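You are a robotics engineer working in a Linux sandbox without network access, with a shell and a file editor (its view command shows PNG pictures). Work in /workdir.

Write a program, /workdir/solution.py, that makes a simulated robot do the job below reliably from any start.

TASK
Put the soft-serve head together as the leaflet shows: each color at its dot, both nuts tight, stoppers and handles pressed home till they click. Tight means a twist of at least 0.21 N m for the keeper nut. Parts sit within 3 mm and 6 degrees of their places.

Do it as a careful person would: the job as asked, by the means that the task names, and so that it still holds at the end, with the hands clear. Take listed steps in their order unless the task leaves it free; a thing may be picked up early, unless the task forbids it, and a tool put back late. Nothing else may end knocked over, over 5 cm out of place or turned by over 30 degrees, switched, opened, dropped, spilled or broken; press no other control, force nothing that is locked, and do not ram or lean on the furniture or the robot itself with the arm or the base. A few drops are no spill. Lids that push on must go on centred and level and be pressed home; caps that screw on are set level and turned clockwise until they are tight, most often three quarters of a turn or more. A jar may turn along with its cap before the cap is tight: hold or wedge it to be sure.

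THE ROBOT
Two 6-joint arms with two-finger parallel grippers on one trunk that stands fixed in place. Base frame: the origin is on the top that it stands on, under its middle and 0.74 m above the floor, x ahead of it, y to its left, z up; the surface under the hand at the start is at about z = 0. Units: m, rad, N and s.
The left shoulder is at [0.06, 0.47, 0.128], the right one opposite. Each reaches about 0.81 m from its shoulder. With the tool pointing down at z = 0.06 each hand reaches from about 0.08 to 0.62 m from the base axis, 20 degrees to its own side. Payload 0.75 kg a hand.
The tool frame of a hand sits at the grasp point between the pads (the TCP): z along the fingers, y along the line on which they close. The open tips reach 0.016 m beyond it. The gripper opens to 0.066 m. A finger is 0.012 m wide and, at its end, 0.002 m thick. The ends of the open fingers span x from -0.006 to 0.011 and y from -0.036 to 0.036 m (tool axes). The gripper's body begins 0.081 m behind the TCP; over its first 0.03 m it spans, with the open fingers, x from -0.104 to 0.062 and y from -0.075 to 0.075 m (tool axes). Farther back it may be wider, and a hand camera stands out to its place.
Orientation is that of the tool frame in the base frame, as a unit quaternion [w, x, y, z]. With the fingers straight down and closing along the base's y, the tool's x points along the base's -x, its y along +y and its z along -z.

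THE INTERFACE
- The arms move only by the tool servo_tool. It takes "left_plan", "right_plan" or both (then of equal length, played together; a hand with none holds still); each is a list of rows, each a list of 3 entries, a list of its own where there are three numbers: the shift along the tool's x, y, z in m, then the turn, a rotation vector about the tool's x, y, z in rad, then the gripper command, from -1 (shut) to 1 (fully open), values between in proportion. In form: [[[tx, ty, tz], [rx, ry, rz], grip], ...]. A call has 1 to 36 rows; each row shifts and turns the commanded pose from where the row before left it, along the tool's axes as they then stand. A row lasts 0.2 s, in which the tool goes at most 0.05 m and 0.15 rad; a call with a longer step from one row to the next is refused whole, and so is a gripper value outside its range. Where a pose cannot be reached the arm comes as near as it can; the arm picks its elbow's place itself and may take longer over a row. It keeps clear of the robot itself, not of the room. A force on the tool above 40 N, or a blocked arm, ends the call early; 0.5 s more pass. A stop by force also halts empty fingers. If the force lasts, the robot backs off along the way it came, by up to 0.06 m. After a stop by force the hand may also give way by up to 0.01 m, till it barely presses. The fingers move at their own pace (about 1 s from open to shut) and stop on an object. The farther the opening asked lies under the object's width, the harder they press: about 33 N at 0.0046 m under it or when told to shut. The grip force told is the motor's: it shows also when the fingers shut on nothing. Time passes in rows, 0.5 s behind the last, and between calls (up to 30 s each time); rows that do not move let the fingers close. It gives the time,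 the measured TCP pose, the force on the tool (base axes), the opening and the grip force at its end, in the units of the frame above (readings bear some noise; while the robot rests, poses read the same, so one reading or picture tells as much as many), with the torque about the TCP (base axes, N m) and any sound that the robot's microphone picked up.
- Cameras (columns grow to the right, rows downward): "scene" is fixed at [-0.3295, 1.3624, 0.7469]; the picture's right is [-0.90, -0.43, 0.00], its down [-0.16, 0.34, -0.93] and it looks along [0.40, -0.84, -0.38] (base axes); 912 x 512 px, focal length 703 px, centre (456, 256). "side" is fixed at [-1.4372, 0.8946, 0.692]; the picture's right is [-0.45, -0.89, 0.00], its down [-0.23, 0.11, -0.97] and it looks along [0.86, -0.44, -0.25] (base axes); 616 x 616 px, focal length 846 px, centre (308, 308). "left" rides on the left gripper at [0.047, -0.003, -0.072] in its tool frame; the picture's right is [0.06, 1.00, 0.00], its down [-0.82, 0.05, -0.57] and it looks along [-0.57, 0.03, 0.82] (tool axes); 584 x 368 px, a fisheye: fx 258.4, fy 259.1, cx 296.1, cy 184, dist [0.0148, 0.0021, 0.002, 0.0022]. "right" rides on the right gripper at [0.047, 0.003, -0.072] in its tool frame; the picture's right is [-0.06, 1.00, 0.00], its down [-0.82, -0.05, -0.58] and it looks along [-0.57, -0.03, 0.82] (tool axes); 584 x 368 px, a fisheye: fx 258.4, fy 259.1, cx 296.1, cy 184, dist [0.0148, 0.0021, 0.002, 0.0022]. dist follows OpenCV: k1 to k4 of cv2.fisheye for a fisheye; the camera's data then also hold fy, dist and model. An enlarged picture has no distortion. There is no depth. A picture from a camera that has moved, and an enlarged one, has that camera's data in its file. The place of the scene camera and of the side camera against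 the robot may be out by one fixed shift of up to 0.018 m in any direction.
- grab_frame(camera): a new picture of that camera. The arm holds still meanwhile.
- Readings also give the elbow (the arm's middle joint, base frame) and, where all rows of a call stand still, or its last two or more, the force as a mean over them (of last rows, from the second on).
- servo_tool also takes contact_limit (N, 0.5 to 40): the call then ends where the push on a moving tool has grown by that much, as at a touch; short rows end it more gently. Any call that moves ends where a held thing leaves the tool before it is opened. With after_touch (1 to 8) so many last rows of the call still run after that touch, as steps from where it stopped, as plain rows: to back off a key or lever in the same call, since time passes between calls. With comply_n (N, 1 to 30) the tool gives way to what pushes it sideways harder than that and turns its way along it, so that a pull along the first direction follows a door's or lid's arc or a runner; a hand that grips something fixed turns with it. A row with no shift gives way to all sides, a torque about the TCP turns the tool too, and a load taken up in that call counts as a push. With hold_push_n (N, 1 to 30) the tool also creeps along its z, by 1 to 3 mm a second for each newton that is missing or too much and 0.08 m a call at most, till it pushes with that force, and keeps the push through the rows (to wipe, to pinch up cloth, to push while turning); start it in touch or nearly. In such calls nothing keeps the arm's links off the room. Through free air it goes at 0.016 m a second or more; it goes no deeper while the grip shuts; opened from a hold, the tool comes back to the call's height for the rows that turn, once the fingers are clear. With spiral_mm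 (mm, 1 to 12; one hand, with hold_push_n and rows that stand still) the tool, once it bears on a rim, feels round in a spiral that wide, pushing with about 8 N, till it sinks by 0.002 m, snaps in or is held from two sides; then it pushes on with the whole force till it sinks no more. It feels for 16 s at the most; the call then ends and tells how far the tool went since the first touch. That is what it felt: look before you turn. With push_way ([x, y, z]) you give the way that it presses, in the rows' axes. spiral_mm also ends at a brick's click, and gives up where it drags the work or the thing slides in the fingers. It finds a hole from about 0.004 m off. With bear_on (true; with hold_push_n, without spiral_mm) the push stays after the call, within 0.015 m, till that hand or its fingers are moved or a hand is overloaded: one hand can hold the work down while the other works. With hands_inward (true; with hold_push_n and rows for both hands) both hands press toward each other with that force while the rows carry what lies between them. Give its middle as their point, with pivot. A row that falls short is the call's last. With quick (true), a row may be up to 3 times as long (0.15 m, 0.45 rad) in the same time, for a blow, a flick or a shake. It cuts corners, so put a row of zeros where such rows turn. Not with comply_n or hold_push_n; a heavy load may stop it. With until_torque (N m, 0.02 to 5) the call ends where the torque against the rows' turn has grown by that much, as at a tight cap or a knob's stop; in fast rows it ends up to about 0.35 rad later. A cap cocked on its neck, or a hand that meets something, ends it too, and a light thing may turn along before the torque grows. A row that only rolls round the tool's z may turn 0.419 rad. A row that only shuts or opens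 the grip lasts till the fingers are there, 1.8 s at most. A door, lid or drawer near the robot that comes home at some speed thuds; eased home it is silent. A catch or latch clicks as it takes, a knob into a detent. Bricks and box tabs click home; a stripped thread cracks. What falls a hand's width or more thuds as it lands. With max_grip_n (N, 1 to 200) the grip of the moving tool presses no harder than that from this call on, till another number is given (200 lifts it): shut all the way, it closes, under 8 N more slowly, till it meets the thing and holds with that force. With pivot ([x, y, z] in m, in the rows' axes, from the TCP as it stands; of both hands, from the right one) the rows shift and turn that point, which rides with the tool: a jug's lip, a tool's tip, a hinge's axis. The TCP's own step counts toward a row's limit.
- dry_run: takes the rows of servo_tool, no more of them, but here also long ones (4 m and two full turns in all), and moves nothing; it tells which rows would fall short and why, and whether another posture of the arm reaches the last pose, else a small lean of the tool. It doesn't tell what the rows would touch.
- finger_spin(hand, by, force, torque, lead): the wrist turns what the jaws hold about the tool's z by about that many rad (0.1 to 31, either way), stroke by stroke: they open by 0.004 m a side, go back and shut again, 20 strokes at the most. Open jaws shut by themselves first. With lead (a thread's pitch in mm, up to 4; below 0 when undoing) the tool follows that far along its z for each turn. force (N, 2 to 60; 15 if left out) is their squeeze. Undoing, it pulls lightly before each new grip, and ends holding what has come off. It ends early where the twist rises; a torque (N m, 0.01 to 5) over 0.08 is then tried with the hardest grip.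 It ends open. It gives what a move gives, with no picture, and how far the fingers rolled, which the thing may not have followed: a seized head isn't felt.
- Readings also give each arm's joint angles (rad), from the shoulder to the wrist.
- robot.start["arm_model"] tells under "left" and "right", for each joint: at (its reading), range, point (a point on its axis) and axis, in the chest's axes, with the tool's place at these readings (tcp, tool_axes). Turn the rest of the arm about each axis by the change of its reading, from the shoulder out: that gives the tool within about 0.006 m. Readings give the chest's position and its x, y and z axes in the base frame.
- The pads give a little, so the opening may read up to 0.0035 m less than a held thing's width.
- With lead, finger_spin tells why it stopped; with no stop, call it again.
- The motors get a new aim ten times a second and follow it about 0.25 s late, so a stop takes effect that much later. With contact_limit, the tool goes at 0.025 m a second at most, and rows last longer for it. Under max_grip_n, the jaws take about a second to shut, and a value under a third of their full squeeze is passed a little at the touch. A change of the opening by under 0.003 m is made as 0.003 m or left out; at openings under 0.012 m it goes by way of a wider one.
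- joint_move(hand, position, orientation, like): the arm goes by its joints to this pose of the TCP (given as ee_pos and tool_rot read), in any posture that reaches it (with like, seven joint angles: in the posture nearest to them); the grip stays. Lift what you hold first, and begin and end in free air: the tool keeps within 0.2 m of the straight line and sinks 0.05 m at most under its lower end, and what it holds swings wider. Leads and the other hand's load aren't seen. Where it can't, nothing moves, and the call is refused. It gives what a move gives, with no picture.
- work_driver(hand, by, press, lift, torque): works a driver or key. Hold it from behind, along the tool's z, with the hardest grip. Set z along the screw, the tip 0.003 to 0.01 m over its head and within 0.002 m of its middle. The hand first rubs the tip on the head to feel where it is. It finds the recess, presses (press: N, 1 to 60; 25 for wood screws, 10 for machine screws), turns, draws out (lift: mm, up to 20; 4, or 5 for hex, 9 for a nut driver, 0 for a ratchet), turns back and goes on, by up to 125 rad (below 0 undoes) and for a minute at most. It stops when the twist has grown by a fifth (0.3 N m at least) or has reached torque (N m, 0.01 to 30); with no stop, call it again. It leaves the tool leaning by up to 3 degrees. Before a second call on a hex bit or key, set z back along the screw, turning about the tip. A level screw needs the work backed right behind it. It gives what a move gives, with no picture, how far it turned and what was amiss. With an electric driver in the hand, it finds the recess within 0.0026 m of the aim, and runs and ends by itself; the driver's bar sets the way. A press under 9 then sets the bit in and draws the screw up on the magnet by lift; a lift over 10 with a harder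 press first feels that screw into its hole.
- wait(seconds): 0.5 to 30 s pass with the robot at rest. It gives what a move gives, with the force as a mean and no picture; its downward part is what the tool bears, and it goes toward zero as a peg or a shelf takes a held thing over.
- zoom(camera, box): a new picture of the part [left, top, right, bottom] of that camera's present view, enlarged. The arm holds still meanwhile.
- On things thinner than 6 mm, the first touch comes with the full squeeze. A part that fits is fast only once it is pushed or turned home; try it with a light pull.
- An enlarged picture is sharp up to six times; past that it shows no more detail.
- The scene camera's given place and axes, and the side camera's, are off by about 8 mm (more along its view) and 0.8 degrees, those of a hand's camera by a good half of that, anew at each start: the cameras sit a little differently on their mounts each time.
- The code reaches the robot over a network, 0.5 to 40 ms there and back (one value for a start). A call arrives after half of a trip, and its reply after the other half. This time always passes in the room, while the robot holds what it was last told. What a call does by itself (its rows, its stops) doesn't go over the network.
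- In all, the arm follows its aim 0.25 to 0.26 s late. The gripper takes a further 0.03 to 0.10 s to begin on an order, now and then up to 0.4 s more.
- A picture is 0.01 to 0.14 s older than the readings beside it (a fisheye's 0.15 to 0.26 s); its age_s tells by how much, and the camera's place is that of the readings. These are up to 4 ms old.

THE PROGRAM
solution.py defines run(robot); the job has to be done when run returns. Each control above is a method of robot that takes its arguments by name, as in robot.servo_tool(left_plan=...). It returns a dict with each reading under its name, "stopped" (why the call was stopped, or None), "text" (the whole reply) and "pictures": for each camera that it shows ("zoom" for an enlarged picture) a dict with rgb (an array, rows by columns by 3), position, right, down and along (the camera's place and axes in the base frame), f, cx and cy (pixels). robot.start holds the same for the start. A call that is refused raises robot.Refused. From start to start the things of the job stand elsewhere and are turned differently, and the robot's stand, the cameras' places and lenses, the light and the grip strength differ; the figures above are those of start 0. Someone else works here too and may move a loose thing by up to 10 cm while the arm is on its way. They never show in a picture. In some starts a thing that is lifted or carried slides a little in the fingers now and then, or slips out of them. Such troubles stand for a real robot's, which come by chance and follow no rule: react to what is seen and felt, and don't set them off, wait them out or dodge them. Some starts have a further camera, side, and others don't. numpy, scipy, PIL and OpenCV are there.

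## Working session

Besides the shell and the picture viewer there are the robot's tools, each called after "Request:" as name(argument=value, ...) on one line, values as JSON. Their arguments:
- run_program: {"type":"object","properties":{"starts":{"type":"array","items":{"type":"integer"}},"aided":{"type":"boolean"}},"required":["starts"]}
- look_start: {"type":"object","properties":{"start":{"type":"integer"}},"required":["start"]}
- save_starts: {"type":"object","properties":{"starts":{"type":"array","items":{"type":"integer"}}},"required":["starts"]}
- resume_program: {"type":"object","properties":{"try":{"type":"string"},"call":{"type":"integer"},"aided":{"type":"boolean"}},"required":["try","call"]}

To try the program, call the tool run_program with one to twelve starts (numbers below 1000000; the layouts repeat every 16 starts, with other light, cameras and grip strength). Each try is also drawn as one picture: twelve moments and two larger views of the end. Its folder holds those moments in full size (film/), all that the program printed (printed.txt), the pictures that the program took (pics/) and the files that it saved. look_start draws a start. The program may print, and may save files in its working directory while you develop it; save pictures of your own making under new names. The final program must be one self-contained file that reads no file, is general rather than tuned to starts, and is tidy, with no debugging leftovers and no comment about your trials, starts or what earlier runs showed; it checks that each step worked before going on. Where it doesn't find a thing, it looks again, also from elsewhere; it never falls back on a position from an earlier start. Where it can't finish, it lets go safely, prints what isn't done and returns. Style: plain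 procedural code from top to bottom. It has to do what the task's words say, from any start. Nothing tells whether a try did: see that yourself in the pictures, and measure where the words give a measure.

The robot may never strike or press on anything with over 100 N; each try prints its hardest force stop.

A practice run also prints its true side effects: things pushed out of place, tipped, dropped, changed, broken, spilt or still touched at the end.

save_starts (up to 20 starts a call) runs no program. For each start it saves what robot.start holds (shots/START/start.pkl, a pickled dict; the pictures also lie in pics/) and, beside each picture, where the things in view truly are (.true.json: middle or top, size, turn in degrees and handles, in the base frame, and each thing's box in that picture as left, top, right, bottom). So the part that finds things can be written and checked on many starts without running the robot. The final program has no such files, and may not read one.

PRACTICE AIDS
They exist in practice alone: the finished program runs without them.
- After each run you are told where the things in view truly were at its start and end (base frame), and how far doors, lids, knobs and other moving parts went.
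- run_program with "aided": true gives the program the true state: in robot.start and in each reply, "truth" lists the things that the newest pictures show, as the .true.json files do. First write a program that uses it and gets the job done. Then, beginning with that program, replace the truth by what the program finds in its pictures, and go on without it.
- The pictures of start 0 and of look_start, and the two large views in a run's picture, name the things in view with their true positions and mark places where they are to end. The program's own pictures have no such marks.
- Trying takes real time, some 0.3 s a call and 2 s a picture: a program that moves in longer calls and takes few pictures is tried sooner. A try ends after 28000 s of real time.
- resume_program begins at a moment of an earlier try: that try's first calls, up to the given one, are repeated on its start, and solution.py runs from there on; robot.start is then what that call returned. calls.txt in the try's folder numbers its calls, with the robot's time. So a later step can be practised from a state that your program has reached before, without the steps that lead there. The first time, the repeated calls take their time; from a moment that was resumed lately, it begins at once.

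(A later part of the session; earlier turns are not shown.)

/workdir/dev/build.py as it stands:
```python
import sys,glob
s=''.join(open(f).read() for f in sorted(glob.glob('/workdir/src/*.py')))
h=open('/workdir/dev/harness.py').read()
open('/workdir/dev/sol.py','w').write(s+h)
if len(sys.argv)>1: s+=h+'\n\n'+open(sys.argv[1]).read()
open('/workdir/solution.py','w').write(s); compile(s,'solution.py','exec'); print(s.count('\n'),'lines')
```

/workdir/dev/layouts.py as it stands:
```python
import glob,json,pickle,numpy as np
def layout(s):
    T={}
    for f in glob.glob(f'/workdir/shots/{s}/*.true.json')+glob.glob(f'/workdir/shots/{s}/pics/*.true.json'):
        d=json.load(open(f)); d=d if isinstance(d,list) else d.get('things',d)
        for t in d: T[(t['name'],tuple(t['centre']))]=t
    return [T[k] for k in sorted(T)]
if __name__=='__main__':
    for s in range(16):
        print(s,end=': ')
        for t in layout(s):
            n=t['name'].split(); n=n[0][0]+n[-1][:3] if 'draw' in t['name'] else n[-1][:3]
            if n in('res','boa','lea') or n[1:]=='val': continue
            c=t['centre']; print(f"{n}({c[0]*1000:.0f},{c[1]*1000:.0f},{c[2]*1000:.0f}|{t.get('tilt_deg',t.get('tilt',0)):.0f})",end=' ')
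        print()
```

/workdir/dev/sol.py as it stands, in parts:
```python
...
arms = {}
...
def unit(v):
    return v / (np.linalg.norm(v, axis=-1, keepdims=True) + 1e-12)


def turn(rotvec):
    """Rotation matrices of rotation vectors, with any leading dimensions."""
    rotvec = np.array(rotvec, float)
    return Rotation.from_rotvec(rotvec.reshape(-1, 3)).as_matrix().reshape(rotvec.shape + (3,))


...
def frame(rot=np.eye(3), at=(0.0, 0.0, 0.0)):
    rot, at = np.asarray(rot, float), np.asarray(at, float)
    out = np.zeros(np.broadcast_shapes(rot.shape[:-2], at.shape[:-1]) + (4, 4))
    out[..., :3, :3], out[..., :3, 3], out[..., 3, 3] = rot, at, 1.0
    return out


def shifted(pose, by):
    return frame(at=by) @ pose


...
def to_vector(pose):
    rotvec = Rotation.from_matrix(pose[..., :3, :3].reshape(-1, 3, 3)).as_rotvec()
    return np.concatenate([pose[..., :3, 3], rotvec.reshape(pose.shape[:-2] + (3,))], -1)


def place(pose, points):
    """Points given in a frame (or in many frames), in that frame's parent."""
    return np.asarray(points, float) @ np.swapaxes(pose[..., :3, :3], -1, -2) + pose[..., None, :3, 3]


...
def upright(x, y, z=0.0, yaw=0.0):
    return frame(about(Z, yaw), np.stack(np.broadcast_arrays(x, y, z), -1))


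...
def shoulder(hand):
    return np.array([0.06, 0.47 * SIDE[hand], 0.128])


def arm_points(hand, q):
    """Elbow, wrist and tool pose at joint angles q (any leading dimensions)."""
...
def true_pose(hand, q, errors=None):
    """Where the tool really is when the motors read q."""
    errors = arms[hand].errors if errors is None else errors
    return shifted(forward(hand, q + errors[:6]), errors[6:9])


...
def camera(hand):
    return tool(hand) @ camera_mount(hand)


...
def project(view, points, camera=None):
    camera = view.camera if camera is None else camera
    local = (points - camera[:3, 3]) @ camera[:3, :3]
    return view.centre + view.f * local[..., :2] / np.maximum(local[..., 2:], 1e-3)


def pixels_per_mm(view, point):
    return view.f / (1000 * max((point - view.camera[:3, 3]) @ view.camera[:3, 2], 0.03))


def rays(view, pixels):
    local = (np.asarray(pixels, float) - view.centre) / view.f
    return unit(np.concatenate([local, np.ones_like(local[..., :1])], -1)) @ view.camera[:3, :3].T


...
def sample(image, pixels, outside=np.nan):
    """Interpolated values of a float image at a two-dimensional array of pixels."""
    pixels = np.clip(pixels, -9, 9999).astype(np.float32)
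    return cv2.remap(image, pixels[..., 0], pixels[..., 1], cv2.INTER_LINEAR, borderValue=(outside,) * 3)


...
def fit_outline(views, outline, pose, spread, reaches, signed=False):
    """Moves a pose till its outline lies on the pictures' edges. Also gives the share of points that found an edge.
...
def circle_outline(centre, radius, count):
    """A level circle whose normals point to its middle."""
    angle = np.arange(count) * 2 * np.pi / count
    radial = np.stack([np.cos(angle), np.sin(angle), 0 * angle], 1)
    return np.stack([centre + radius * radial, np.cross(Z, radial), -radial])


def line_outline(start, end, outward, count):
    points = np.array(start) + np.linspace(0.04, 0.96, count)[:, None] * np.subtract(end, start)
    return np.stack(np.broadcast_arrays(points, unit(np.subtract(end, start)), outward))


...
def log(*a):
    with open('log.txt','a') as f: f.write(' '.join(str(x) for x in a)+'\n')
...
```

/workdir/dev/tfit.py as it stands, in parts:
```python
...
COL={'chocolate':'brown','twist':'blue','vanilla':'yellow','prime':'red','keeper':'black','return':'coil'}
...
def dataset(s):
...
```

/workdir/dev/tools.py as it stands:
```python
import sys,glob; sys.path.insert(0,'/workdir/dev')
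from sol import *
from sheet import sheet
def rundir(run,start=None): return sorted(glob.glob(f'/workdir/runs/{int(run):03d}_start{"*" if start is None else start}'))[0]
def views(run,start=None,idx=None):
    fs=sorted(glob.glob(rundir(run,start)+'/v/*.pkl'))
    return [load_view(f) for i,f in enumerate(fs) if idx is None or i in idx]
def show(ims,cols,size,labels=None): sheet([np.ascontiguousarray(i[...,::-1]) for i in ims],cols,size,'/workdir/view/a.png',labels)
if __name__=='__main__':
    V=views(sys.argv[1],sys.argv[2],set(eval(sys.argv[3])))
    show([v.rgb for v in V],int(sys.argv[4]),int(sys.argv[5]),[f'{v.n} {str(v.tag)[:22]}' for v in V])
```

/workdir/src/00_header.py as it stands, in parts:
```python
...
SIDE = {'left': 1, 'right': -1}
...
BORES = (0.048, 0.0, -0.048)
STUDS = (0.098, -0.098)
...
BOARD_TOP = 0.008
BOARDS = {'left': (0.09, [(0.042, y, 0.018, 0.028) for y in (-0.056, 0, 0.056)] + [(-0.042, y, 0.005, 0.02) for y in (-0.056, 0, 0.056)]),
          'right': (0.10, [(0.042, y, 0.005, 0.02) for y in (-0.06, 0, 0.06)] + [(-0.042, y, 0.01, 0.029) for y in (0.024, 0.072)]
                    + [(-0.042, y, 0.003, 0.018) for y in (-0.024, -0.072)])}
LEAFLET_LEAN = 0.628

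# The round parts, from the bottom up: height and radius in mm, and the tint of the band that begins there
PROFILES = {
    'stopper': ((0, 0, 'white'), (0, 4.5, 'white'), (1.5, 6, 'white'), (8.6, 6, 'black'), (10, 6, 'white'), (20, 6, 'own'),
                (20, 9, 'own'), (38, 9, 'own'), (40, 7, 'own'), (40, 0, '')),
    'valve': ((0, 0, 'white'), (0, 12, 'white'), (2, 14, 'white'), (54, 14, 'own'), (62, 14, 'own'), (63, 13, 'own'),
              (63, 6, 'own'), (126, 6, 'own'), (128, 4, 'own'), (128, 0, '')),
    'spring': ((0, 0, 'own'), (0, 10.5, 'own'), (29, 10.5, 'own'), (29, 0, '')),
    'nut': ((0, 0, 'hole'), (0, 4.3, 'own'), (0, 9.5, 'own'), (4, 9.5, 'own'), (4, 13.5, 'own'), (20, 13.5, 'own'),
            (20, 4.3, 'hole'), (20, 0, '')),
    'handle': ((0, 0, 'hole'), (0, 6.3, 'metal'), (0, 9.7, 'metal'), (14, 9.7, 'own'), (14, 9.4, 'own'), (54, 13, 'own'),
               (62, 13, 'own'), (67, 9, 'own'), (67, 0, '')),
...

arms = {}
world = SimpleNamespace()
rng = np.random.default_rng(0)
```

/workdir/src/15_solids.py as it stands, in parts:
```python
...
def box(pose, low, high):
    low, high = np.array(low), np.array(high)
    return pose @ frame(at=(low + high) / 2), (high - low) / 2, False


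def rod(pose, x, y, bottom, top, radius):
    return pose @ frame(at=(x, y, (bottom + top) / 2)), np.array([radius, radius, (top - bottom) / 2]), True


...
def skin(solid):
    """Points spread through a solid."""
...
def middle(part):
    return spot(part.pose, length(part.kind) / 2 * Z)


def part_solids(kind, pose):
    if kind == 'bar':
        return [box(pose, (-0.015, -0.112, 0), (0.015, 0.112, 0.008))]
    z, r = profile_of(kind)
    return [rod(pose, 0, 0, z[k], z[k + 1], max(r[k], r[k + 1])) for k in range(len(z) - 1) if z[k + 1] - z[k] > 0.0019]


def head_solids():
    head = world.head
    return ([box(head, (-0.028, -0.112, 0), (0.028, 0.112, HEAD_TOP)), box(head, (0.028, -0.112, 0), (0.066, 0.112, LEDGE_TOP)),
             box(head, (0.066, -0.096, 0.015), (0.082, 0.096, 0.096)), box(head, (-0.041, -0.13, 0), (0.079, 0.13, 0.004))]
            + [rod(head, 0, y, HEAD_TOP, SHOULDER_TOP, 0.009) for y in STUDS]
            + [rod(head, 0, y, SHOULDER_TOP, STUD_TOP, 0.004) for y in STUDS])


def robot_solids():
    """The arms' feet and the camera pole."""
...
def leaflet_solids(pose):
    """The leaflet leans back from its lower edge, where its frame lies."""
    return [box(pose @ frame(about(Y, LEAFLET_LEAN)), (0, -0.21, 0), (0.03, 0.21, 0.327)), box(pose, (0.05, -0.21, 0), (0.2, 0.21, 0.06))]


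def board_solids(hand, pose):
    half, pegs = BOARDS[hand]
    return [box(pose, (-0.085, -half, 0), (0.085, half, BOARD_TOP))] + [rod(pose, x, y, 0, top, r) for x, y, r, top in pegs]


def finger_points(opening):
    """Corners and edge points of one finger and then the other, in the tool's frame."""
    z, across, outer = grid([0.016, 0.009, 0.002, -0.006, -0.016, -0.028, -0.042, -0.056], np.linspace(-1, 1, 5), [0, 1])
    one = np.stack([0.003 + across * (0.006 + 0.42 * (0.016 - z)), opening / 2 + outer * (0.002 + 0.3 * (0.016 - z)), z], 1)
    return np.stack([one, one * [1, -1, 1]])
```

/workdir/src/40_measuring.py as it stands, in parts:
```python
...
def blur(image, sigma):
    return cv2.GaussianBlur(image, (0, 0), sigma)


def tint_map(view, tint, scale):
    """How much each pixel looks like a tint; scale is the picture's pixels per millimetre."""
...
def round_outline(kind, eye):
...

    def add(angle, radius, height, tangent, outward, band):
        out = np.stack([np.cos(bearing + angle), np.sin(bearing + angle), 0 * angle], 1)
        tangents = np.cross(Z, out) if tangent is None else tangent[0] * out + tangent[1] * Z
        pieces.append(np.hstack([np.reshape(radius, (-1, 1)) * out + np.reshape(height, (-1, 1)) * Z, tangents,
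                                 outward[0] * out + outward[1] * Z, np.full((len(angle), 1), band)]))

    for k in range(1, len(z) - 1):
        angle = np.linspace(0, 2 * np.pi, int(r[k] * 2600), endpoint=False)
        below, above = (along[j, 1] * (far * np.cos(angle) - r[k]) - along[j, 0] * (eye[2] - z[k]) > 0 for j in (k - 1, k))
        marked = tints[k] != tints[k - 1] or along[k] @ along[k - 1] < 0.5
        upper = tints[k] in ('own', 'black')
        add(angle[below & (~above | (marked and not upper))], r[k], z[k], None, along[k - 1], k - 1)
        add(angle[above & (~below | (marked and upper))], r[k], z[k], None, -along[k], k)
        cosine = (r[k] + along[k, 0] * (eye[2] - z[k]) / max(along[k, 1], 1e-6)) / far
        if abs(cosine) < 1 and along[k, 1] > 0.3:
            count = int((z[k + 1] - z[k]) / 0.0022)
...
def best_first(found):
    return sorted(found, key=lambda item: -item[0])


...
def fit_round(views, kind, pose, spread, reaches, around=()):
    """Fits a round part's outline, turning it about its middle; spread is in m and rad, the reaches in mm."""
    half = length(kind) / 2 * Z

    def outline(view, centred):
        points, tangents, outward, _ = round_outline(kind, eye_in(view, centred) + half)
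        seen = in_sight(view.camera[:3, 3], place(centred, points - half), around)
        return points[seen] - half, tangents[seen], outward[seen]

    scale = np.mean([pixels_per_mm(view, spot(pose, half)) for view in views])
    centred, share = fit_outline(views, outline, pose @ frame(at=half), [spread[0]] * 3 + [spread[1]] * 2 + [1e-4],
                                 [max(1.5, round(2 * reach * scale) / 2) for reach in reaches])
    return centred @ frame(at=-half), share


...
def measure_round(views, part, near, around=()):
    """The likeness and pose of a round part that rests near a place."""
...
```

```bash
cd /workdir; python3 - <<'E'
p='/workdir/src/00_header.py'; s=open(p).read()
s=s.replace("(8.6, 6, 'black'), (10, 6, 'white')","(9.2, 6, 'black'), (10.8, 6, 'white')").replace("(62, 14, 'own'), (63, 13, 'own'),\n              (63, 6, 'own')","(61, 14, 'own'), (62, 13, 'own'),\n              (62, 6, 'own')").replace("(14, 9.4, 'own'), (54, 13, 'own')","(14, 9.45, 'own'), (52, 13, 'own')").replace("(0, 6.3, 'metal')","(0, 6.2, 'metal')").replace("(0, 10.5, 'own'), (29, 10.5, 'own')","(0, 11, 'own'), (29, 11, 'own')")
s=s.replace("LEAFLET_LEAN = 0.628\n","LEAFLET_LEAN = 0.628\nBAR_REST = 0.014\n")
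s=s.replace("arms = {}\n","# The stretch of table that is searched, cell by cell\nCELL = 0.002\nTABLE_X, TABLE_Y = np.meshgrid(np.arange(-0.04, 0.7, CELL), np.arange(-0.68, 0.68, CELL), indexing='ij')\n\narms = {}\n")
open(p,'w').write(s)
p='/workdir/src/40_measuring.py'; s=open(p).read()
s=s.replace('''        tangents = np.cross(Z, out) if tangent is None else tangent[0] * out + tangent[1] * Z
        pieces.append(np.hstack([np.reshape(radius, (-1, 1)) * out + np.reshape(height, (-1, 1)) * Z, tangents,
''','''        radius, lobe = np.reshape(radius, (-1, 1)), 8 * (bearing + angle[:, None])
        wave = 0.037 * (kind == 'nut') * (radius > 0.013)
        tangents = np.cross(Z, out) - 8 * wave * np.sin(lobe) * out if tangent is None else tangent[0] * out + tangent[1] * Z
        pieces.append(np.hstack([radius * (1 + wave * np.cos(lobe)) * out + np.reshape(height, (-1, 1)) * Z, tangents,
''')
s=s.replace("int(r[k] * 2600)","int(r[k] * 4000)")
s=s.replace('''    centred, share = fit_outline(views, outline, pose @ frame(at=half), [spread[0]] * 3 + [spread[1]] * 2 + [1e-4],
                                 [max(1.5, round(2 * reach * scale) / 2) for reach in reaches])
''','''    reaches = [max(1.5, round(2 * reach * scale) / 2) for reach in reaches]
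    spins, free = ((0, 0.26, 0.52), 0.3) if kind == 'nut' else ((0,), 1e-4)
    centred, share = max((fit_outline(views, outline, pose @ upright(*half, spin), [spread[0]] * 3 + [spread[1]] * 2 + [free], reaches)
                          for spin in spins), key=lambda fit: fit[1])
''')
s+='''

def bar_outline(view, pose):
    """The top face of the bar, with its five holes."""
    pieces = [circle_outline([0, y, 0.008], 0.0072, 20) for y in BORES] + [circle_outline([0, y, 0.008], 0.0049, 14) for y in STUDS]
    for side in (1, -1):
        pieces += [line_outline([0.015 * side, -0.112, 0.008], [0.015 * side, 0.112, 0.008], side * X, 36),
                   line_outline([-0.011, 0.112 * side, 0.008], [0.011, 0.112 * side, 0.008], side * Y, 6)]
    return np.concatenate(pieces, 1)


def fit_bar(views, pose, spread, reaches):
    scale = np.mean([pixels_per_mm(view, pose[:3, 3]) for view in views])
    return fit_outline(views, bar_outline, pose, spread, [max(1.5, round(2 * reach * scale) / 2) for reach in reaches])
'''
open(p,'w').write(s)
p='/workdir/src/15_solids.py'; s=open(p).read()
s+='''

def link(start, end, radius):
    way = unit(end - start)
    return rod(frame(turn(unit(np.cross(Z, way)) * np.arccos(way[2])), start), 0, 0, -radius, norm(end - start) + radius, radius)


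def arm_solids(hand, q):
    elbow, wrist, pose = arm_points(hand, q)
    return [link(shoulder(hand), elbow, 0.055), link(elbow, wrist, 0.04), box(pose, (-0.125, -0.08, -0.2), (0.065, 0.08, -0.06)),
            box(pose, (-0.03, -0.06, -0.06), (0.035, 0.06, 0.016))]


def fixed_solids():
    """All that is known to stand on the table, but for the loose parts."""
    return head_solids() + robot_solids() + [solid for solids in world.fixtures.values() for solid in solids]


def loose_solids(but=None):
    return [solid for part in world.parts if part is not but and part.pose is not None for solid in part_solids(part.kind, part.pose)]
'''
open(p,'w').write(s)
E
cat > src/45_finding.py <<'E'


# ---------------------------------------------------------------- finding things on the table

def open_pixels(view, solids):
    """Ones where a picture shows neither the fingers nor any of these solids."""
    clouds = [place(true_pose(view.hand, view.q), finger) for finger in finger_points(view.width - 0.006)]
    mask = np.ones(view.rgb.shape[:2], np.float32)
    for cloud in clouds + [skin(solid) for solid in solids + arm_solids(view.hand, view.q)[:1]]:
        cloud = cloud[(cloud - view.camera[:3, 3]) @ view.camera[:3, 2] > 0.02]
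        if len(cloud) > 2:
            cv2.fillConvexPoly(mask, cv2.convexHull(project(view, cloud).astype(np.int32)), 0)
    return cv2.erode(mask, np.ones((3, 3)))


def table_map(views, feature, height, solids):
    """The mean of feature(view, pixels) over the pictures, for each cell of the table at a height."""
    cells = np.stack([TABLE_X, TABLE_Y, np.full_like(TABLE_X, height)], -1)
    total, weights = 0, 0.03
    for view in views:
        pixels = project(view, cells)
        weight = (sample(open_pixels(view, solids), pixels, 0.0) * unit(view.camera[:3, 3] - cells)[..., 2] ** 4)[..., None]
        total, weights = total + weight * np.nan_to_num(np.atleast_3d(feature(view, pixels))), weights + weight
    return (total / weights).astype(np.float32), weights[..., 0]


def tint_feature(tint):
    return lambda view, pixels: sample(tint_map(view, tint, 0.8), pixels)


def edge_feature(view, pixels):
    """The direction of edges, doubled so that it doesn't matter which side is the brighter."""
    image = np.log(sample(view.smooth, pixels).mean(2) + 20)
    slope = np.gradient(image, axis=0) + 1j * np.gradient(image, axis=1)
    doubled = slope ** 2 / (np.abs(slope) ** 2 + 0.04 ** 2)
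    return np.stack([doubled.real, doubled.imag], -1)


def match(layers, template, yaws, allowed=True):
    """The score and level pose at which template(u, v, yaw) suits a table map best."""
    a, b = np.meshgrid(*[np.arange(-125, 126) * CELL] * 2, indexing='ij')
    best = (-np.inf, None)
    for yaw in yaws:
        kernels = np.atleast_3d(template(a * np.cos(yaw) + b * np.sin(yaw), b * np.cos(yaw) - a * np.sin(yaw), yaw))
        score = sum(cv2.filter2D(layers[..., k], -1, kernels[..., k].astype(np.float32), borderType=cv2.BORDER_CONSTANT)
                    for k in range(layers.shape[2])) * allowed
        at = np.unravel_index(score.argmax(), score.shape)
        if score[at] > best[0]:
            best = (score[at], upright(TABLE_X[at], TABLE_Y[at], 0, yaw))
    return best


def contrast(inside, around):
    return inside / inside.sum() - (around & ~inside) / (around & ~inside).sum()


def find_fixtures(views):
    """Finds the leaflet and the two boards."""
    solids = head_solids() + robot_solids()
    white, weights = table_map(views, tint_feature('white'), 0.0, solids)
    white = np.clip(white - np.median(white[weights > 0.3]), -0.1, 1) * (weights > 0.06)[..., None]
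    score, pose = match(white, lambda u, v, yaw: contrast((np.abs(u - 0.01) < 0.01) & (np.abs(v) < 0.21), (np.abs(u) < 0.02) & (np.abs(v) < 0.245)),
                        np.radians(np.arange(-30, 31, 1.5)), TABLE_X > world.head[0, 3] + 0.08)
    if score > 0.08:
        world.fixtures['leaflet'] = leaflet_solids(pose)
    world.dbg = [(score, pose)]
    green, weights = table_map(views, tint_feature('green'), BOARD_TOP, solids)
    for hand, (half, _) in BOARDS.items():
        score, pose = match(green, lambda u, v, yaw: contrast((np.abs(u) < 0.085) & (np.abs(v) < half), (np.abs(u) < 0.1) & (np.abs(v) < half + 0.015)),
                            np.radians(np.arange(-44, 45, 1.5)), SIDE[hand] * (TABLE_Y - world.head[1, 3]) > 0)
        if score > 0.4:
            world.fixtures[hand] = board_solids(hand, pose)
        world.dbg.append((score, pose))


def bar_template(u, v, yaw):
    """Edge directions along the bar's sides and round its holes."""
    sides = np.exp(-((np.abs(u) - 0.015) / CELL) ** 2) * (np.abs(v) < 0.11) - np.exp(-((np.abs(v) - 0.112) / CELL) ** 2) * (np.abs(u) < 0.012)
    holes = sum(np.exp(-((np.hypot(u, v - y) - r) / CELL) ** 2 + 2j * np.arctan2(v - y, u))
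                for y, r in zip(BORES + STUDS, (0.0072,) * 3 + (0.0049,) * 2))
    doubled = (sides / np.abs(sides).sum() + 2 * holes / np.abs(holes).sum()) * np.exp(2j * yaw) / 3
    return np.stack([doubled.real, doubled.imag], -1)


def best_views(views, point, solids, count=3):
    """The pictures that show a point unhidden and most nearly from above."""
    shown = [view for view in views if sample(open_pixels(view, solids), project(view, point)[None, None], 0.0)[0, 0] > 0.5]
    return sorted(shown, key=lambda view: (point - view.camera[:3, 3])[2] / norm(point - view.camera[:3, 3]) ** 2)[:count][::-1]


def find_bar(views, heights):
    solids = head_solids() + robot_solids() + world.fixtures.get('leaflet', [])
    found = []
    for height in heights:
        score, pose = match(table_map(views, edge_feature, height + 0.008, solids)[0], bar_template, np.radians(np.arange(-90, 90, 2)))
        found.append((score, shifted(pose, height * Z)))
    return best_first(found)[0]


def candidates(views, part, solids, count):
    """Places on the table that look like a part, the likeliest first."""
    height, size = {'valve': (0.068, 0.008), 'handle': (0.02, 0.01), 'spring': (0.016, 0.007)}.get(part.kind, (0.016, 0.006))
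    heat = table_map(views, tint_feature(part.colour), height, solids)[0][..., 0]
    if part.kind == 'nut':
        heat = cv2.morphologyEx(heat, cv2.MORPH_OPEN, np.ones((7, 7)))
    heat = blur(heat, size / CELL) - blur(heat, 3 * size / CELL)
    found = []
    for _ in range(count):
        at = np.unravel_index(heat.argmax(), heat.shape)
        if heat[at] > 0.02:
            found.append(np.array([TABLE_X[at], TABLE_Y[at], height]))
            world.dbg.append(round(float(heat[at]), 2))
        heat[np.hypot(TABLE_X - TABLE_X[at], TABLE_Y - TABLE_Y[at]) < 3.5 * size] = 0
    return found


def find_round(views, part, count):
    """The likeness and pose of the best of the places that look like a part."""
    solids = head_solids() + robot_solids() + world.fixtures.get('leaflet', []) + loose_solids(part)
    found = [(0.0, None)]
    for near in candidates(views, part, solids, count):
        shown = best_views(views, near, head_solids() + robot_solids())
        if len(shown) > 1:
            found.append(measure_round(shown, part, near))
    world.dbg.append([round(float(f[0]), 2) for f in found[1:]])
    return best_first(found)[0]
E
python3 dev/build.py; cd dev; cat > tfind.py <<'E'
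from tfit import *
def allparts():
    return [SimpleNamespace(kind=k,colour=c,pose=None) for k,cs in (('bar',['metal']),('valve',['brown','blue','yellow']),('handle',['brown','blue','yellow']),('stopper',['red']*2),('nut',['black']*2),('spring',['coil']*3)) for c in cs]
if __name__=='__main__':
  for s in eval(sys.argv[1]):
    V,G=dataset(s); S=[v for v in V if v.tag=='survey']; T={(t['name'],tuple(t['centre'])):t for v in V for t in v.truth}
    world.fixtures={}; world.parts=allparts(); t0=time.time()
    find_fixtures(S)
    print(s,'fix',[(round(float(sc),2),(p[:2,3]*1000).round().tolist(),round(np.degrees(to_vector(p)[5]))) for sc,p in world.dbg],[(t['centre'][:2],t['yaw']+90) for t in {t['name']:t for t in T.values()}.values() if 'board' in t['name'] or 'leaf' in t['name']])
    for part in world.parts:
        world.dbg=[]
        sc,part.pose=find_bar(S,[BAR_REST]) if part.kind=='bar' else find_round(S,part,3)
        if part.pose is None: print('   ',part.kind,part.colour,'NONE',world.dbg); continue
        c=[t for t in T.values() if t['name'].endswith(part.kind) and (part.kind=='bar' or COL[t['name'].split()[0]]==part.colour)]
        t=min(c,key=lambda t:norm(middle(part)-t['centre'])); e=(middle(part)-t['centre'])*1000; tilt=np.degrees(np.arccos(part.pose[2,2]))
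        if norm(e[:2])>10 or abs(e[2])>3 or abs(tilt-t['tilt'])>12 and not(part.kind=='spring' and abs(180-tilt-t['tilt'])<12) or sys.argv[2:]: print('   ',part.kind,part.colour,f'{sc:.2f}',t['centre'],e.round(),f"{tilt:.0f}/{t['tilt']}",world.dbg)
    print('    t',round(time.time()-t0))
E
python3 tfind.py "(0,3)" v
```

```text
938 lines
0 fix [(0.37, [520.0, 42.0], -3), (0.78, [394.0, 308.0], 2), (0.81, [288.0, -248.0], 6)] [([0.284, -0.246], 6.0), ([0.609, 0.036], -4.0), ([0.391, 0.309], 3.0)]
    bar metal 0.57 [0.23, 0.008, 0.018] [4. 0. 0.] 0/0 []
    valve brown 0.47 [0.435, 0.255, 0.072] [ 4. -1. -1.] 0/0 [0.48, 0.26, 0.18, [0.47, 0.22, 0.21]]
    valve blue 0.66 [0.43, 0.367, 0.072] [ 3. -1. -1.] 0/0 [0.6, 0.48, 0.21, [0.66, 0.19, 0.21]]
    valve yellow 0.64 [0.433, 0.311, 0.072] [ 3. -1. -0.] 0/0 [0.6, 0.22, 0.18, [0.64, 0.27, 0.21]]
    handle brown 0.67 [0.447, -0.299, 0.012] [ 4. -1. -1.] 89/87 [0.49, 0.07, 0.04, [0.67, 0.27, 0.66]]
    handle blue 0.65 [0.331, -0.457, 0.012] [ 4. -3. -4.] 85/87 [0.56, 0.12, [0.65, 0.65]]
    handle yellow 0.87 [0.292, -0.173, 0.02] [ 4. -0. -1.] 86/87 [0.56, 0.1, [0.87, 0.67]]
    stopper red 0.56 [0.212, -0.12, 0.009] [ 4. -1. -2.] 92/90 [0.56, 0.53, 0.25, [0.56, 0.52, 0.25]]
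    stopper red 0.51 [0.271, -0.222, 0.017] [ 4. -1. -1.] 89/90 [0.53, 0.25, 0.19, [0.51, 0.26, 0.21]]
    nut black 0.55 [0.413, -0.392, 0.01] [ 4. -1.  1.] 1/0 [0.54, 0.52, 0.37, [0.55, 0.43, 0.33]]
    nut black 0.45 [0.278, -0.269, 0.018] [5. 0. 2.] 59/0 [0.52, 0.37, 0.36, [0.45, 0.31, 0.17]]
    spring coil 0.20 [0.074, 0.112, 0.015] [-1. -1.  0.] 11/0 [0.45, 0.3, 0.29, [0.08, 0.16, 0.2]]
    spring coil 0.17 [0.24, 0.253, 0.015] [ 3. -1.  1.] 1/0 [0.45, 0.3, 0.28, [0.08, 0.17, 0.03]]
    spring coil 0.08 [0.466, 0.158, 0.015] [ 5. -3.  1.] 18/0 [0.45, 0.28, 0.17, [0.08, 0.03]]
    t 81
3 fix [(0.4, [546.0, 48.0], -3), (0.79, [354.0, 282.0], -2), (0.82, [384.0, -296.0], -8)] [([0.388, -0.299], -9.0), ([0.645, 0.036], -4.0), ([0.36, 0.281], -2.0)]
    bar metal 0.65 [0.184, 0.04, 0.018] [-8.  2.  0.] 0/0 []
    valve brown 0.40 [0.4, 0.223, 0.072] [-7.  3.  1.] 0/0 [0.53, 0.26, 0.1, [0.4, 0.2, 0.19]]
    valve blue 0.66 [0.404, 0.335, 0.072] [-7.  2.  1.] 0/0 [0.6, 0.33, 0.13, [0.66, 0.21, 0.2]]
    valve yellow 0.60 [0.402, 0.279, 0.072] [-7.  2.  1.] 0/0 [0.62, 0.29, 0.15, [0.6, 0.25, 0.17]]
    handle brown 0.37 [0.376, -0.31, 0.02] [-6. 15.  4.] 83/87 [0.46, 0.05, [0.37, 0.29]]
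    handle blue 0.81 [0.427, -0.402, 0.019] [-4.  4.  2.] 84/85 [0.57, 0.16, [0.81, 0.81]]
    handle yellow 0.85 [0.362, -0.176, 0.012] [-6.  3.  0.] 88/87 [0.58, 0.11, [0.85, 0.84]]
    stopper red 0.67 [0.21, -0.203, 0.009] [-6.  1. -0.] 89/90 [0.54, 0.54, 0.24, [0.65, 0.67, 0.24]]
    stopper red 0.65 [0.22, -0.137, 0.009] [-6.  2. -0.] 90/90 [0.54, 0.24, 0.2, [0.65, 0.25, 0.25]]
    nut black 0.52 [0.128, -0.212, 0.01] [-5.  0. -2.] 2/0 [0.45, 0.38, 0.26, [0.43, 0.52, 0.15]]
    nut black 0.43 [0.258, -0.302, 0.01] [-5.  3.  1.] 46/0 [0.45, 0.26, 0.22, [0.43, 0.15, 0.26]]
    spring coil 0.14 [0.282, -0.072, 0.017] [-7.  4.  2.] 19/15 [0.36, 0.31, 0.26, [0.08, 0.14, 0.03]]
    spring coil 0.11 [0.289, 0.412, 0.015] [-5.  6. -2.] 19/0 [0.36, 0.26, 0.23, [0.07, 0.03, 0.11]]
    spring coil 0.07 [0.249, 0.07, 0.015] [-7.  3. -1.] 1/0 [0.36, 0.26, 0.19, [0.07, 0.03, 0.03]]
    t 75/workdir/dev/sol.py:847: RuntimeWarning: invalid value encountered in divide
  doubled = slope ** 2 / (np.abs(slope) ** 2 + 0.04 ** 2)
```

```bash
cd /workdir; cat > src/45_finding.py <<'E'


# ---------------------------------------------------------------- finding things on the table

def open_pixels(view, solids):
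    """Ones where a picture shows neither the fingers nor any of these solids."""
    clouds = [place(true_pose(view.hand, view.q), finger) for finger in finger_points(view.width - 0.006)]
    mask = np.ones(view.rgb.shape[:2], np.float32)
    for cloud in clouds + [skin(solid) for solid in solids + arm_solids(view.hand, view.q)[:1]]:
        cloud = cloud[(cloud - view.camera[:3, 3]) @ view.camera[:3, 2] > 0.02]
        if len(cloud) > 2:
            cv2.fillConvexPoly(mask, cv2.convexHull(project(view, cloud).astype(np.int32)), 0)
    return cv2.erode(mask, np.ones((3, 3)))


def flatten(view, image, height):
    """A picture laid out on the table's cells at a height."""
    corner = np.array([TABLE_X[0, 0], TABLE_Y[0, 0], height]) - view.camera[:3, 3]
    lens = np.array([[view.f, 0, view.centre[0]], [0, view.f, view.centre[1]], [0, 0, 1]])
    to_pixels = lens @ view.camera[:3, :3].T @ np.stack([CELL * Y, CELL * X, corner], 1)
    return cv2.warpPerspective(image, to_pixels, TABLE_X.shape[::-1], flags=cv2.INTER_LINEAR | cv2.WARP_INVERSE_MAP)


def edge_directions(image):
    """The direction of edges, doubled so that it doesn't matter which side is the brighter."""
    down, across = np.gradient(image)
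    return np.dstack([down ** 2 - across ** 2, 2 * down * across]) / (down ** 2 + across ** 2 + 0.04 ** 2)[..., None]


def table_map(views, tint, height, solids):
    """A tint, or the edges, for each cell of the table at a height: the mean of the pictures, and how well it was seen."""
    total, weights = 0, 0.03
    for view in views:
        coarse = np.dstack(np.meshgrid(*[np.linspace(0, len(view.rgb), 30)] * 2))
        steepness = cv2.resize(np.maximum(-rays(view, coarse)[..., 2], 0).astype(np.float32) ** 4, view.rgb.shape[1::-1])
        weight = flatten(view, steepness * open_pixels(view, solids), height)[..., None]
        if tint == 'edges':
            layers = edge_directions(np.log(flatten(view, view.smooth, height).mean(2) + 20))
        else:
            layers = flatten(view, tint_map(view, tint, 0.8), height)[..., None]
        total, weights = total + weight * layers, weights + weight
    return total / weights, weights


def match(layers, template, size, widest_yaw, allowed=True):
    """The score and level pose at which template(u, v, yaw) suits a table map best."""
    a, b = np.meshgrid(*[np.arange(-int(size / CELL), int(size / CELL) + 1) * CELL] * 2, indexing='ij')

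    def best_at(yaw):
        kernels = np.atleast_3d(template(a * np.cos(yaw) + b * np.sin(yaw), b * np.cos(yaw) - a * np.sin(yaw), yaw))
        score = sum(cv2.filter2D(layers[..., k], -1, kernels[..., k].astype(np.float32), borderType=cv2.BORDER_CONSTANT)
                    for k in range(layers.shape[2])) * allowed
        at = np.unravel_index(score.argmax(), score.shape)
        return score[at], yaw, upright(TABLE_X[at], TABLE_Y[at], 0, yaw)

    rough = best_first(map(best_at, np.arange(-widest_yaw, widest_yaw, 0.06)))[0][1]
    return best_first(map(best_at, rough + np.arange(-2, 3) * 0.015))[0][::2]


def contrast(inside, around):
    return inside / inside.sum() - (around & ~inside) / (around & ~inside).sum()


def find_fixtures(views):
    """Finds the leaflet, by its lower edge, and the two boards."""
    solids = head_solids() + robot_solids()
    white, weights = table_map(views, 'white', 0.0, solids)
    white = np.clip(white - np.median(white[weights > 0.3]), -0.1, 1) * (weights > 0.06)
    score, pose = match(white, lambda u, v, yaw: contrast((np.abs(u - 0.01) < 0.01) & (np.abs(v) < 0.21), (np.abs(u) < 0.02) & (np.abs(v) < 0.245)),
                        0.25, 0.5, TABLE_X > world.head[0, 3] + 0.08)
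    if score > 0.08:
        world.fixtures['leaflet'] = leaflet_solids(pose)
    world.dbg = [(score, pose)]
    green = table_map(views, 'green', BOARD_TOP, solids)[0]
    for hand, (half, _) in BOARDS.items():
        score, pose = match(green, lambda u, v, yaw: contrast((np.abs(u) < 0.085) & (np.abs(v) < half), (np.abs(u) < 0.1) & (np.abs(v) < half + 0.015)),
                            0.155, 0.8, SIDE[hand] * (TABLE_Y - world.head[1, 3]) > 0)
        if score > 0.4:
            world.fixtures[hand] = board_solids(hand, pose)
        world.dbg.append((score, pose))


def bar_template(u, v, yaw):
    """Edge directions along the bar's sides and round its holes."""
    sides = np.exp(-((np.abs(u) - 0.015) / CELL) ** 2) * (np.abs(v) < 0.11) - np.exp(-((np.abs(v) - 0.112) / CELL) ** 2) * (np.abs(u) < 0.012)
    holes = sum(np.exp(-((np.hypot(u, v - y) - r) / CELL) ** 2 + 2j * np.arctan2(v - y, u))
                for y, r in zip(BORES + STUDS, (0.0072,) * 3 + (0.0049,) * 2))
    doubled = (sides / np.abs(sides).sum() + 2 * holes / np.abs(holes).sum()) * np.exp(2j * yaw) / 3
    return np.dstack([doubled.real, doubled.imag])


def bar_candidates(views):
    """Poses of the bar on its rest, on a board and on the table, the likeliest first."""
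    solids = head_solids() + robot_solids() + world.fixtures.get('leaflet', [])
    found = []
    for height in (BAR_REST, 0.0):
        score, pose = match(table_map(views, 'edges', height + 0.008, solids)[0], bar_template, 0.12, np.pi / 2)
        found.append((score, shifted(pose, height * Z)))
    world.dbg += [f[0] for f in found]
    return [pose for _, pose in best_first(found)]


def candidates(views, part, count):
    """Places on the table that look like a round part, the likeliest first."""
    solids = head_solids() + robot_solids() + world.fixtures.get('leaflet', []) + loose_solids(part)
    size = {'valve': 0.008, 'handle': 0.01, 'spring': 0.007}.get(part.kind, 0.006)
    heights = {'valve': (0.068, 0.014), 'handle': (0.018, 0.06)}.get(part.kind, (0.016,))
    found = []
    for height in heights:
        heat = table_map(views, part.colour, height, solids)[0][..., 0]
        if part.kind == 'nut':
            heat = cv2.morphologyEx(heat, cv2.MORPH_OPEN, np.ones((7, 7)))
        heat = blur(heat, size / CELL) - blur(heat, 3 * size / CELL)
        for _ in range(count):
            at = np.unravel_index(heat.argmax(), heat.shape)
            found.append((heat[at] * (1 if height == heights[0] else 0.6), np.array([TABLE_X[at], TABLE_Y[at], height])))
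            heat[np.hypot(TABLE_X - TABLE_X[at], TABLE_Y - TABLE_Y[at]) < 3.5 * size] = 0
    world.dbg += [round(float(f[0]), 2) for f in best_first(found)]
    return [near for score, near in best_first(found)[:count] if score > 0.03]
E
python3 dev/build.py; cd dev; python3 - <<'E'
s=open('tfind.py').read()
a=s.index("    for part in world.parts:")
s=s[:a]+'''    for part in world.parts:
        world.dbg=[]
        c=[t for t in T.values() if t['name'].endswith(part.kind) and not t.get('used') and (part.kind=='bar' or COL[t['name'].split()[0]]==part.colour)]
        if part.kind=='bar':
            part.pose=bar_candidates(S)[0]; vs=[vs for k,vs in G.items() if 'bar' in k[0]]
            if vs:
                p,share=fit_bar(vs[0],part.pose,[.005]*3+[.05]*3,(3,2,1.2,.8,.8)); print('   bar',np.round(world.dbg,2),(middle(part)-c[0]['centre']).round(4),to_vector(inv(part.pose)@p),round(share,2)); part.pose=p
            continue
        C=candidates(S,part,4)
        hit=[(i,t) for i,n in enumerate(C) for t in c if norm(n[:2]-t['centre'][:2])<.022]
        if not hit: print('   ',part.kind,part.colour,'NONE',world.dbg,C,[t['centre'] for t in c]); continue
        i,t=hit[0]; t['used']=1; vs=G.get((t['name'],tuple(t['centre'])))
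        if i: print('   ',part.kind,part.colour,'rank',i,world.dbg,C[0])
        if not vs: continue
        sc,part.pose=measure_round(vs,part,C[i]); e=(middle(part)-t['centre'])*1000; tilt=np.degrees(np.arccos(part.pose[2,2])); L.setdefault(part.kind,[]).append(sc)
        if norm(e[:2])>10 or abs(e[2])>2 or abs(tilt-t['tilt'])>4 and not(part.kind=='spring' and abs(180-tilt-t['tilt'])<4) or sys.argv[2:]: print('   ',part.kind,part.colour,len(vs),f'{sc:.2f}',t['centre'],e.round(),f"{tilt:.0f}/{t['tilt']}",(C[i]-t['centre']).round(3))
    print('    t',round(time.time()-t0))
  for k in L: print(k,np.percentile(L[k],[0,10,50,100]))
'''
s=s.replace("  for s in eval","  L={}\n  for s in eval")
open('tfind.py','w').write(s)
E
export OMP_NUM_THREADS=1 OPENBLAS_NUM_THREADS=1; python3 tfind.py "(0,1,2,3,5,8)" > /tmp/a.txt & python3 tfind.py "(10,11,12,13,14,15)" >/tmp/b.txt; wait; cat /tmp/a.txt /tmp/b.txt | cut -c1-250
```

```text
931 lines
0 fix [(0.37, [520.0, 42.0], -3), (0.78, [394.0, 308.0], 3), (0.82, [288.0, -248.0], 6)] [([0.284, -0.246], 6.0), ([0.609, 0.036], -4.0), ([0.391, 0.309], 3.0)]
   bar [0.62 0.26] [0.004 0.    0.   ] [-0.0011 -0.0006 -0.0005 -0.0001  0.0072 -0.0042] 0.8
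    spring coil 1 0.42 [0.466, 0.158, 0.015] [-1. -2.  9.] 1/0 [0.006 0.    0.001]
    t 25
1 fix [(0.43, [554.0, 26.0], 2), (0.8, [394.0, 342.0], -23), (0.85, [388.0, -216.0], -12)] [([0.387, -0.214], -12.0), ([0.39, 0.344], -23.0), ([0.646, 0.033], 3.0)]
   bar [0.71 0.37] [ 0.002 -0.001  0.   ] [ 0.0004 -0.0003  0.0001 -0.0005  0.0049  0.0073] 0.8
    handle brown 2 0.58 [0.443, -0.242, 0.02] [ 1. -3. -2.] 86/87 [-0.005 -0.006 -0.002]
    nut black 2 0.51 [0.216, -0.26, 0.01] [-1.  0.  2.] 25/0 [ 0.002 -0.002  0.006]
    spring coil 1 0.56 [0.448, 0.066, 0.015] [ 9. -1. -1.] 28/0 [ 0.004 -0.008  0.001]
    t 25
2 fix [(0.36, [416.0, -66.0], -8), (0.78, [324.0, 286.0], -12), (0.83, [284.0, -226.0], 1)] [([0.516, -0.075], -8.0), ([0.29, -0.225], 0.0), ([0.329, 0.286], -12.0)]
   bar [0.62 0.41] [-0.007  0.001  0.   ] [ 0.0003 -0.0003 -0.0011  0.0043 -0.0095  0.0132] 0.77
    valve brown rank 1 [0.52, 0.51, 0.09, 0.09, 0.05, 0.05, 0.02, 0.01] [ 0.326 -0.224  0.068]
    valve brown 2 0.32 [0.359, 0.222, 0.072] [-0.  2. -6.] 2/0 [-0.007  0.    -0.004]
    handle brown 2 0.43 [0.332, -0.225, 0.042] [ 4. -2.  2.] 27/0 [-0.006  0.001  0.018]
    nut black 2 0.47 [0.115, -0.229, 0.01] [-7.  0.  3.] 85/0 [-0.003 -0.003  0.006]
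    spring coil 2 0.28 [0.165, 0.247, 0.015] [-4.  2. -5.] 1/0 [-0.001  0.001  0.001]
    t 25
3 fix [(0.4, [546.0, 48.0], -4), (0.79, [354.0, 282.0], -2), (0.82, [384.0, -296.0], -8)] [([0.388, -0.299], -9.0), ([0.645, 0.036], -4.0), ([0.36, 0.281], -2.0)]
   bar [0.7  0.31] [-0.008  0.002  0.   ] [ 0.0002  0.0009 -0.0005  0.0022 -0.0059 -0.0027] 0.84
    handle brown 2 0.49 [0.376, -0.31, 0.02] [-2. 16.  2.] 92/87 [-0.004  0.01  -0.002]
    nut black 2 0.48 [0.128, -0.212, 0.01] [-4. -0. -5.] 35/0 [-0.002 -0.002  0.006]
    spring coil 2 0.33 [0.282, -0.072, 0.017] [-6.  2.  3.] 26/15 [-0.014  0.006 -0.001]
    spring coil rank 1 [0.26, 0.23, 0.2, 0.19] [ 0.636 -0.524  0.016]
    t 25
5 fix [(0.35, [536.0, 58.0], 3), (0.81, [350.0, 360.0], 13), (0.75, [386.0, -210.0], -7)] [([0.384, -0.212], -8.0), ([0.628, 0.06], 3.0), ([0.35, 0.36], 13.0)]
   bar [0.68 0.34] [0.002 0.003 0.   ] [-0.0005 -0.0012 -0.0003 -0.     -0.0019 -0.0058] 0.85
    handle brown 2 0.57 [0.398, -0.231, 0.02] [ 3.  2. -2.] 87/87 [-0.006  0.007 -0.002]
    nut black 2 0.48 [0.35, -0.274, 0.018] [1. 3. 2.] 44/0 [ 0.002  0.    -0.002]
    nut black rank 1 [0.47, 0.39, 0.39, 0.39] [ 0.494 -0.612  0.016]
    nut black 2 0.42 [0.087, -0.264, 0.01] [ 2.  0. -1.] 38/0 [0.005 0.    0.006]
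    spring coil 2 0.34 [0.331, 0.557, 0.015] [ 1.  2. -2.] 1/0 [-0.003 -0.003  0.001]
    t 23
8 fix [(0.37, [488.0, 74.0], -4), (0.76, [284.0, 264.0], -30), (0.86, [336.0, -344.0], 12)] [([0.334, -0.347], 11.0), ([0.582, 0.061], -4.0), ([0.286, 0.262], -30.0)]
   bar [0.63 0.32] [0.    0.002 0.   ] [ 0.0013 -0.0005 -0.0011 -0.0039 -0.0114 -0.0122] 0.91
    nut black rank 1 [0.39, 0.35, 0.28, 0.28] [ 0.698 -0.158  0.016]
    nut black rank 3 [0.39, 0.28, 0.28, 0.25] [ 0.698 -0.158  0.016]
    nut black 2 0.45 [0.03, -0.257, 0.01] [ 4. -1. -5.] 32/0 [ 0.014 -0.003  0.006]
    t 24
valve [0.3211 0.4906 0.6606 0.6865]
handle [0.4333 0.5449 0.8086 0.885 ]
stopper [0.6832 0.7518 0.8167 0.9014]
nut [0.4189 0.4484 0.5193 0.6422]
spring [0.2779 0.3192 0.3579 0.5602]
10 fix [(0.36, [468.0, -30.0], -6), (0.75, [230.0, 248.0], -5), (0.8, [278.0, -368.0], 29)] [([0.567, -0.042], -7.0), ([0.282, -0.368], 29.0), ([0.235, 0.247], -6.0)]
   bar [0.71 0.38] [-0.006  0.001  0.   ] [ 0.0011  0.     -0.0008  0.0006 -0.0155 -0.01  ] 0.92
    handle yellow 2 0.70 [0.281, -0.25, 0.018] [-4.  0. -4.] 90/102 [-0.011  0.012  0.   ]
    t 25
11 fix [(0.4, [476.0, -76.0], 1), (0.79, [264.0, 290.0], 7), (0.85, [262.0, -312.0], 19)] [([0.57, -0.078], 0.0), ([0.258, -0.316], 19.0), ([0.265, 0.285], 7.0)]
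   bar [0.74 0.32] [0.    0.005 0.   ] [ 0.0009 -0.0011 -0.0004 -0.0007 -0.0059 -0.0086] 0.89
    valve brown 2 0.32 [0.313, 0.234, 0.072] [ 6.  7. -7.] 2/0 [-0.001  0.006 -0.004]
    nut black 2 0.52 [0.267, -0.34, 0.018] [2. 5. 2.] 29/0 [ 0.005  0.002 -0.002]
    t 26
12 fix [(0.24, [546.0, -172.0], -3), (0.77, [410.0, 166.0], 2), (0.86, [344.0, -360.0], 1)] [([0.343, -0.361], 1.0), ([0.413, 0.166], 2.0), ([0.638, -0.182], -3.0)]
   bar [0.7 0.3] [-0.002  0.     0.   ] [-0.0001 -0.0016 -0.0005 -0.0056 -0.0231 -0.0111] 0.9
    valve brown 1 0.51 [0.457, 0.112, 0.072] [-3.  0. -1.] 6/0 [-0.005  0.    -0.004]
    valve yellow 1 0.69 [0.455, 0.168, 0.072] [-3. -0.  0.] 6/0 [-0.003  0.    -0.004]
    nut black 2 0.51 [0.355, -0.375, 0.018] [1. 2. 2.] 57/0 [ 0.003 -0.001 -0.002]
    nut black 2 0.53 [0.265, -0.449, 0.018] [1. 0. 1.] 33/0 [ 0.003 -0.001 -0.002]
    spring coil 2 0.36 [0.362, 0.278, 0.011] [-3.  1.  3.] 90/90 [-0.004 -0.002  0.005]
    spring coil rank 2 [0.28, 0.27, 0.27, 0.24] [0.496 0.61  0.016]
    t 24
13 fix [(0.4, [532.0, 26.0], 6), (0.8, [344.0, 350.0], 6), (0.85, [350.0, -230.0], -3)] [([0.352, -0.229], -3.0), ([0.627, 0.034], 6.0), ([0.346, 0.35], 6.0)]
   bar [0.67 0.26] [-0.001  0.001  0.   ] [-0.0003 -0.0009 -0.0003 -0.0019 -0.0024 -0.0102] 0.83
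    valve brown 2 0.34 [0.393, 0.299, 0.072] [  4.   4. -12.] 2/0 [-0.003  0.001 -0.004]
    handle brown 2 0.59 [0.44, -0.22, 0.019] [-2. -0. -3.] 85/85 [-0.006  0.006 -0.001]
    handle blue 2 0.87 [0.443, -0.363, 0.012] [-3. -1. -2.] 86/87 [-0.013 -0.007  0.006]
    stopper red rank 1 [0.19, 0.17, 0.06, 0.05] [ 0.634 -0.452  0.016]
    stopper red 2 0.51 [0.312, -0.199, 0.029] [ 5. -1.  2.] 28/0 [-0.002  0.003 -0.013]
    nut black 2 0.63 [0.381, -0.262, 0.018] [-1. -0. -2.] 2/0 [-0.001 -0.002 -0.002]
    nut black 2 0.47 [0.22, -0.127, 0.01] [-3.  1.  3.] 25/0 [ 0.    -0.001  0.006]
    t 25
14 fix [(0.31, [532.0, -50.0], 7), (0.78, [332.0, 244.0], 8), (0.81, [374.0, -298.0], -14)] [([0.372, -0.3], -13.0), ([0.623, -0.035], 8.0), ([0.331, 0.243], 8.0)]
   bar [0.65 0.26] [0.004 0.002 0.   ] [-0.0007  0.0005 -0.0009 -0.0035 -0.0114  0.0009] 0.87
    valve blue 2 0.69 [0.364, 0.304, 0.072] [ 2.  2. -2.] 0/0 [ 0.002  0.002 -0.004]
    nut black 2 0.44 [0.31, -0.299, 0.018] [ 3.  0. -4.] 30/0 [ 0.004 -0.001 -0.002]
    nut black 2 0.46 [0.155, -0.305, 0.01] [ 2.  2. -0.] 39/0 [0.005 0.001 0.006]
    spring coil rank 2 [0.23, 0.19, 0.17, 0.17] [ 0.634 -0.496  0.016]
    spring coil rank 2 [0.23, 0.19, 0.17, 0.06] [ 0.634 -0.496  0.016]
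    t 23
15 fix [(0.33, [478.0, 148.0], -6), (0.79, [302.0, 244.0], 6), (0.84, [354.0, -252.0], 14)] [([0.351, -0.253], 14.0), ([0.564, 0.12], -7.0), ([0.299, 0.243], 6.0)]
   bar [0.64 0.29] [0.001 0.001 0.   ] [ 0.0011 -0.0002 -0.0005  0.0028 -0.0004  0.0038] 0.81
    valve brown 2 0.38 [0.346, 0.191, 0.072] [3. 1. 2.] 2/0 [ 0.004  0.001 -0.004]
    handle brown 1 0.84 [0.563, -0.228, 0.012] [ 3.  0. -3.] 87/87 [-0.003 -0.006  0.006]
    stopper red rank 1 [0.23, 0.19, 0.13, 0.06] [ 0.656 -0.504  0.016]
    stopper red 2 0.44 [0.304, -0.236, 0.029] [5. 1. 1.] 12/0 [ 0.004  0.002 -0.013]
    nut black rank 1 [0.56, 0.51, 0.49, 0.46] [ 0.438 -0.03   0.016]
    nut black rank 1 [0.56, 0.49, 0.46, 0.45] [ 0.438 -0.03   0.016]
    spring coil rank 1 [0.29, 0.28, 0.25, 0.16] [ 0.638 -0.494  0.016]
    spring coil rank 1 [0.29, 0.25, 0.16, 0.12] [ 0.638 -0.494  0.016]
    t 22
valve [0.3215 0.3706 0.6608 0.6982]
handle [0.5655 0.6615 0.8503 0.9249]
stopper [0.435  0.5254 0.7665 0.8216]
nut [0.4447 0.4564 0.5437 0.6388]
spring [0.28   0.3232 0.3609 0.4789]
```

```bash
cd /workdir/dev; python3 - <<'E'
from tfit import *
ims=[]
for s,key in ((2,'chocolate draw valve'),(3,'chocolate draw handle'),(2,'chocolate draw handle'),(13,'chocolate draw valve'),(5,'keeper nut'),(14,'keeper nut'),(12,'keeper nut'),(13,'prime stopper')):
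    V,G=dataset(s); vs=[vs for k,vs in G.items() if k[0]==key and (key[0]!='p' or k[1][2]>.02)][0]
    for v in vs:
        rgb=v.smooth/(255*arms[v.hand].grey); h=cv2.cvtColor(rgb,cv2.COLOR_RGB2HSV); t=COL[key.split()[0]]
        if t=='brown': ims+=[v.rgb,(np.dstack([tint_map(v,t,3),np.clip(((h[...,0]+30)%360-10)/80,0,1),h[...,1]])*255).astype(np.uint8)]
        else: ims+=[v.rgb,cv2.cvtColor((np.clip(-np.log(h[...,2]+.02)/3,0,1)*255).astype(np.uint8),cv2.COLOR_GRAY2RGB)]
    print(s,arms[vs[0].hand].grey)
show(ims,8,240)
E
```

```text
2 [1.0005 1.0235 0.9804]
3 [1.0442 1.0275 0.9255]
2 [1.0344 1.0131 0.9539]
13 [1.0551 1.0151 0.9315]
5 [0.9981 1.0122 0.9868]
14 [0.9847 1.0112 0.9968]
12 [1.0263 1.0126 0.9593]
13 [1.0556 1.0129 0.9327]
```

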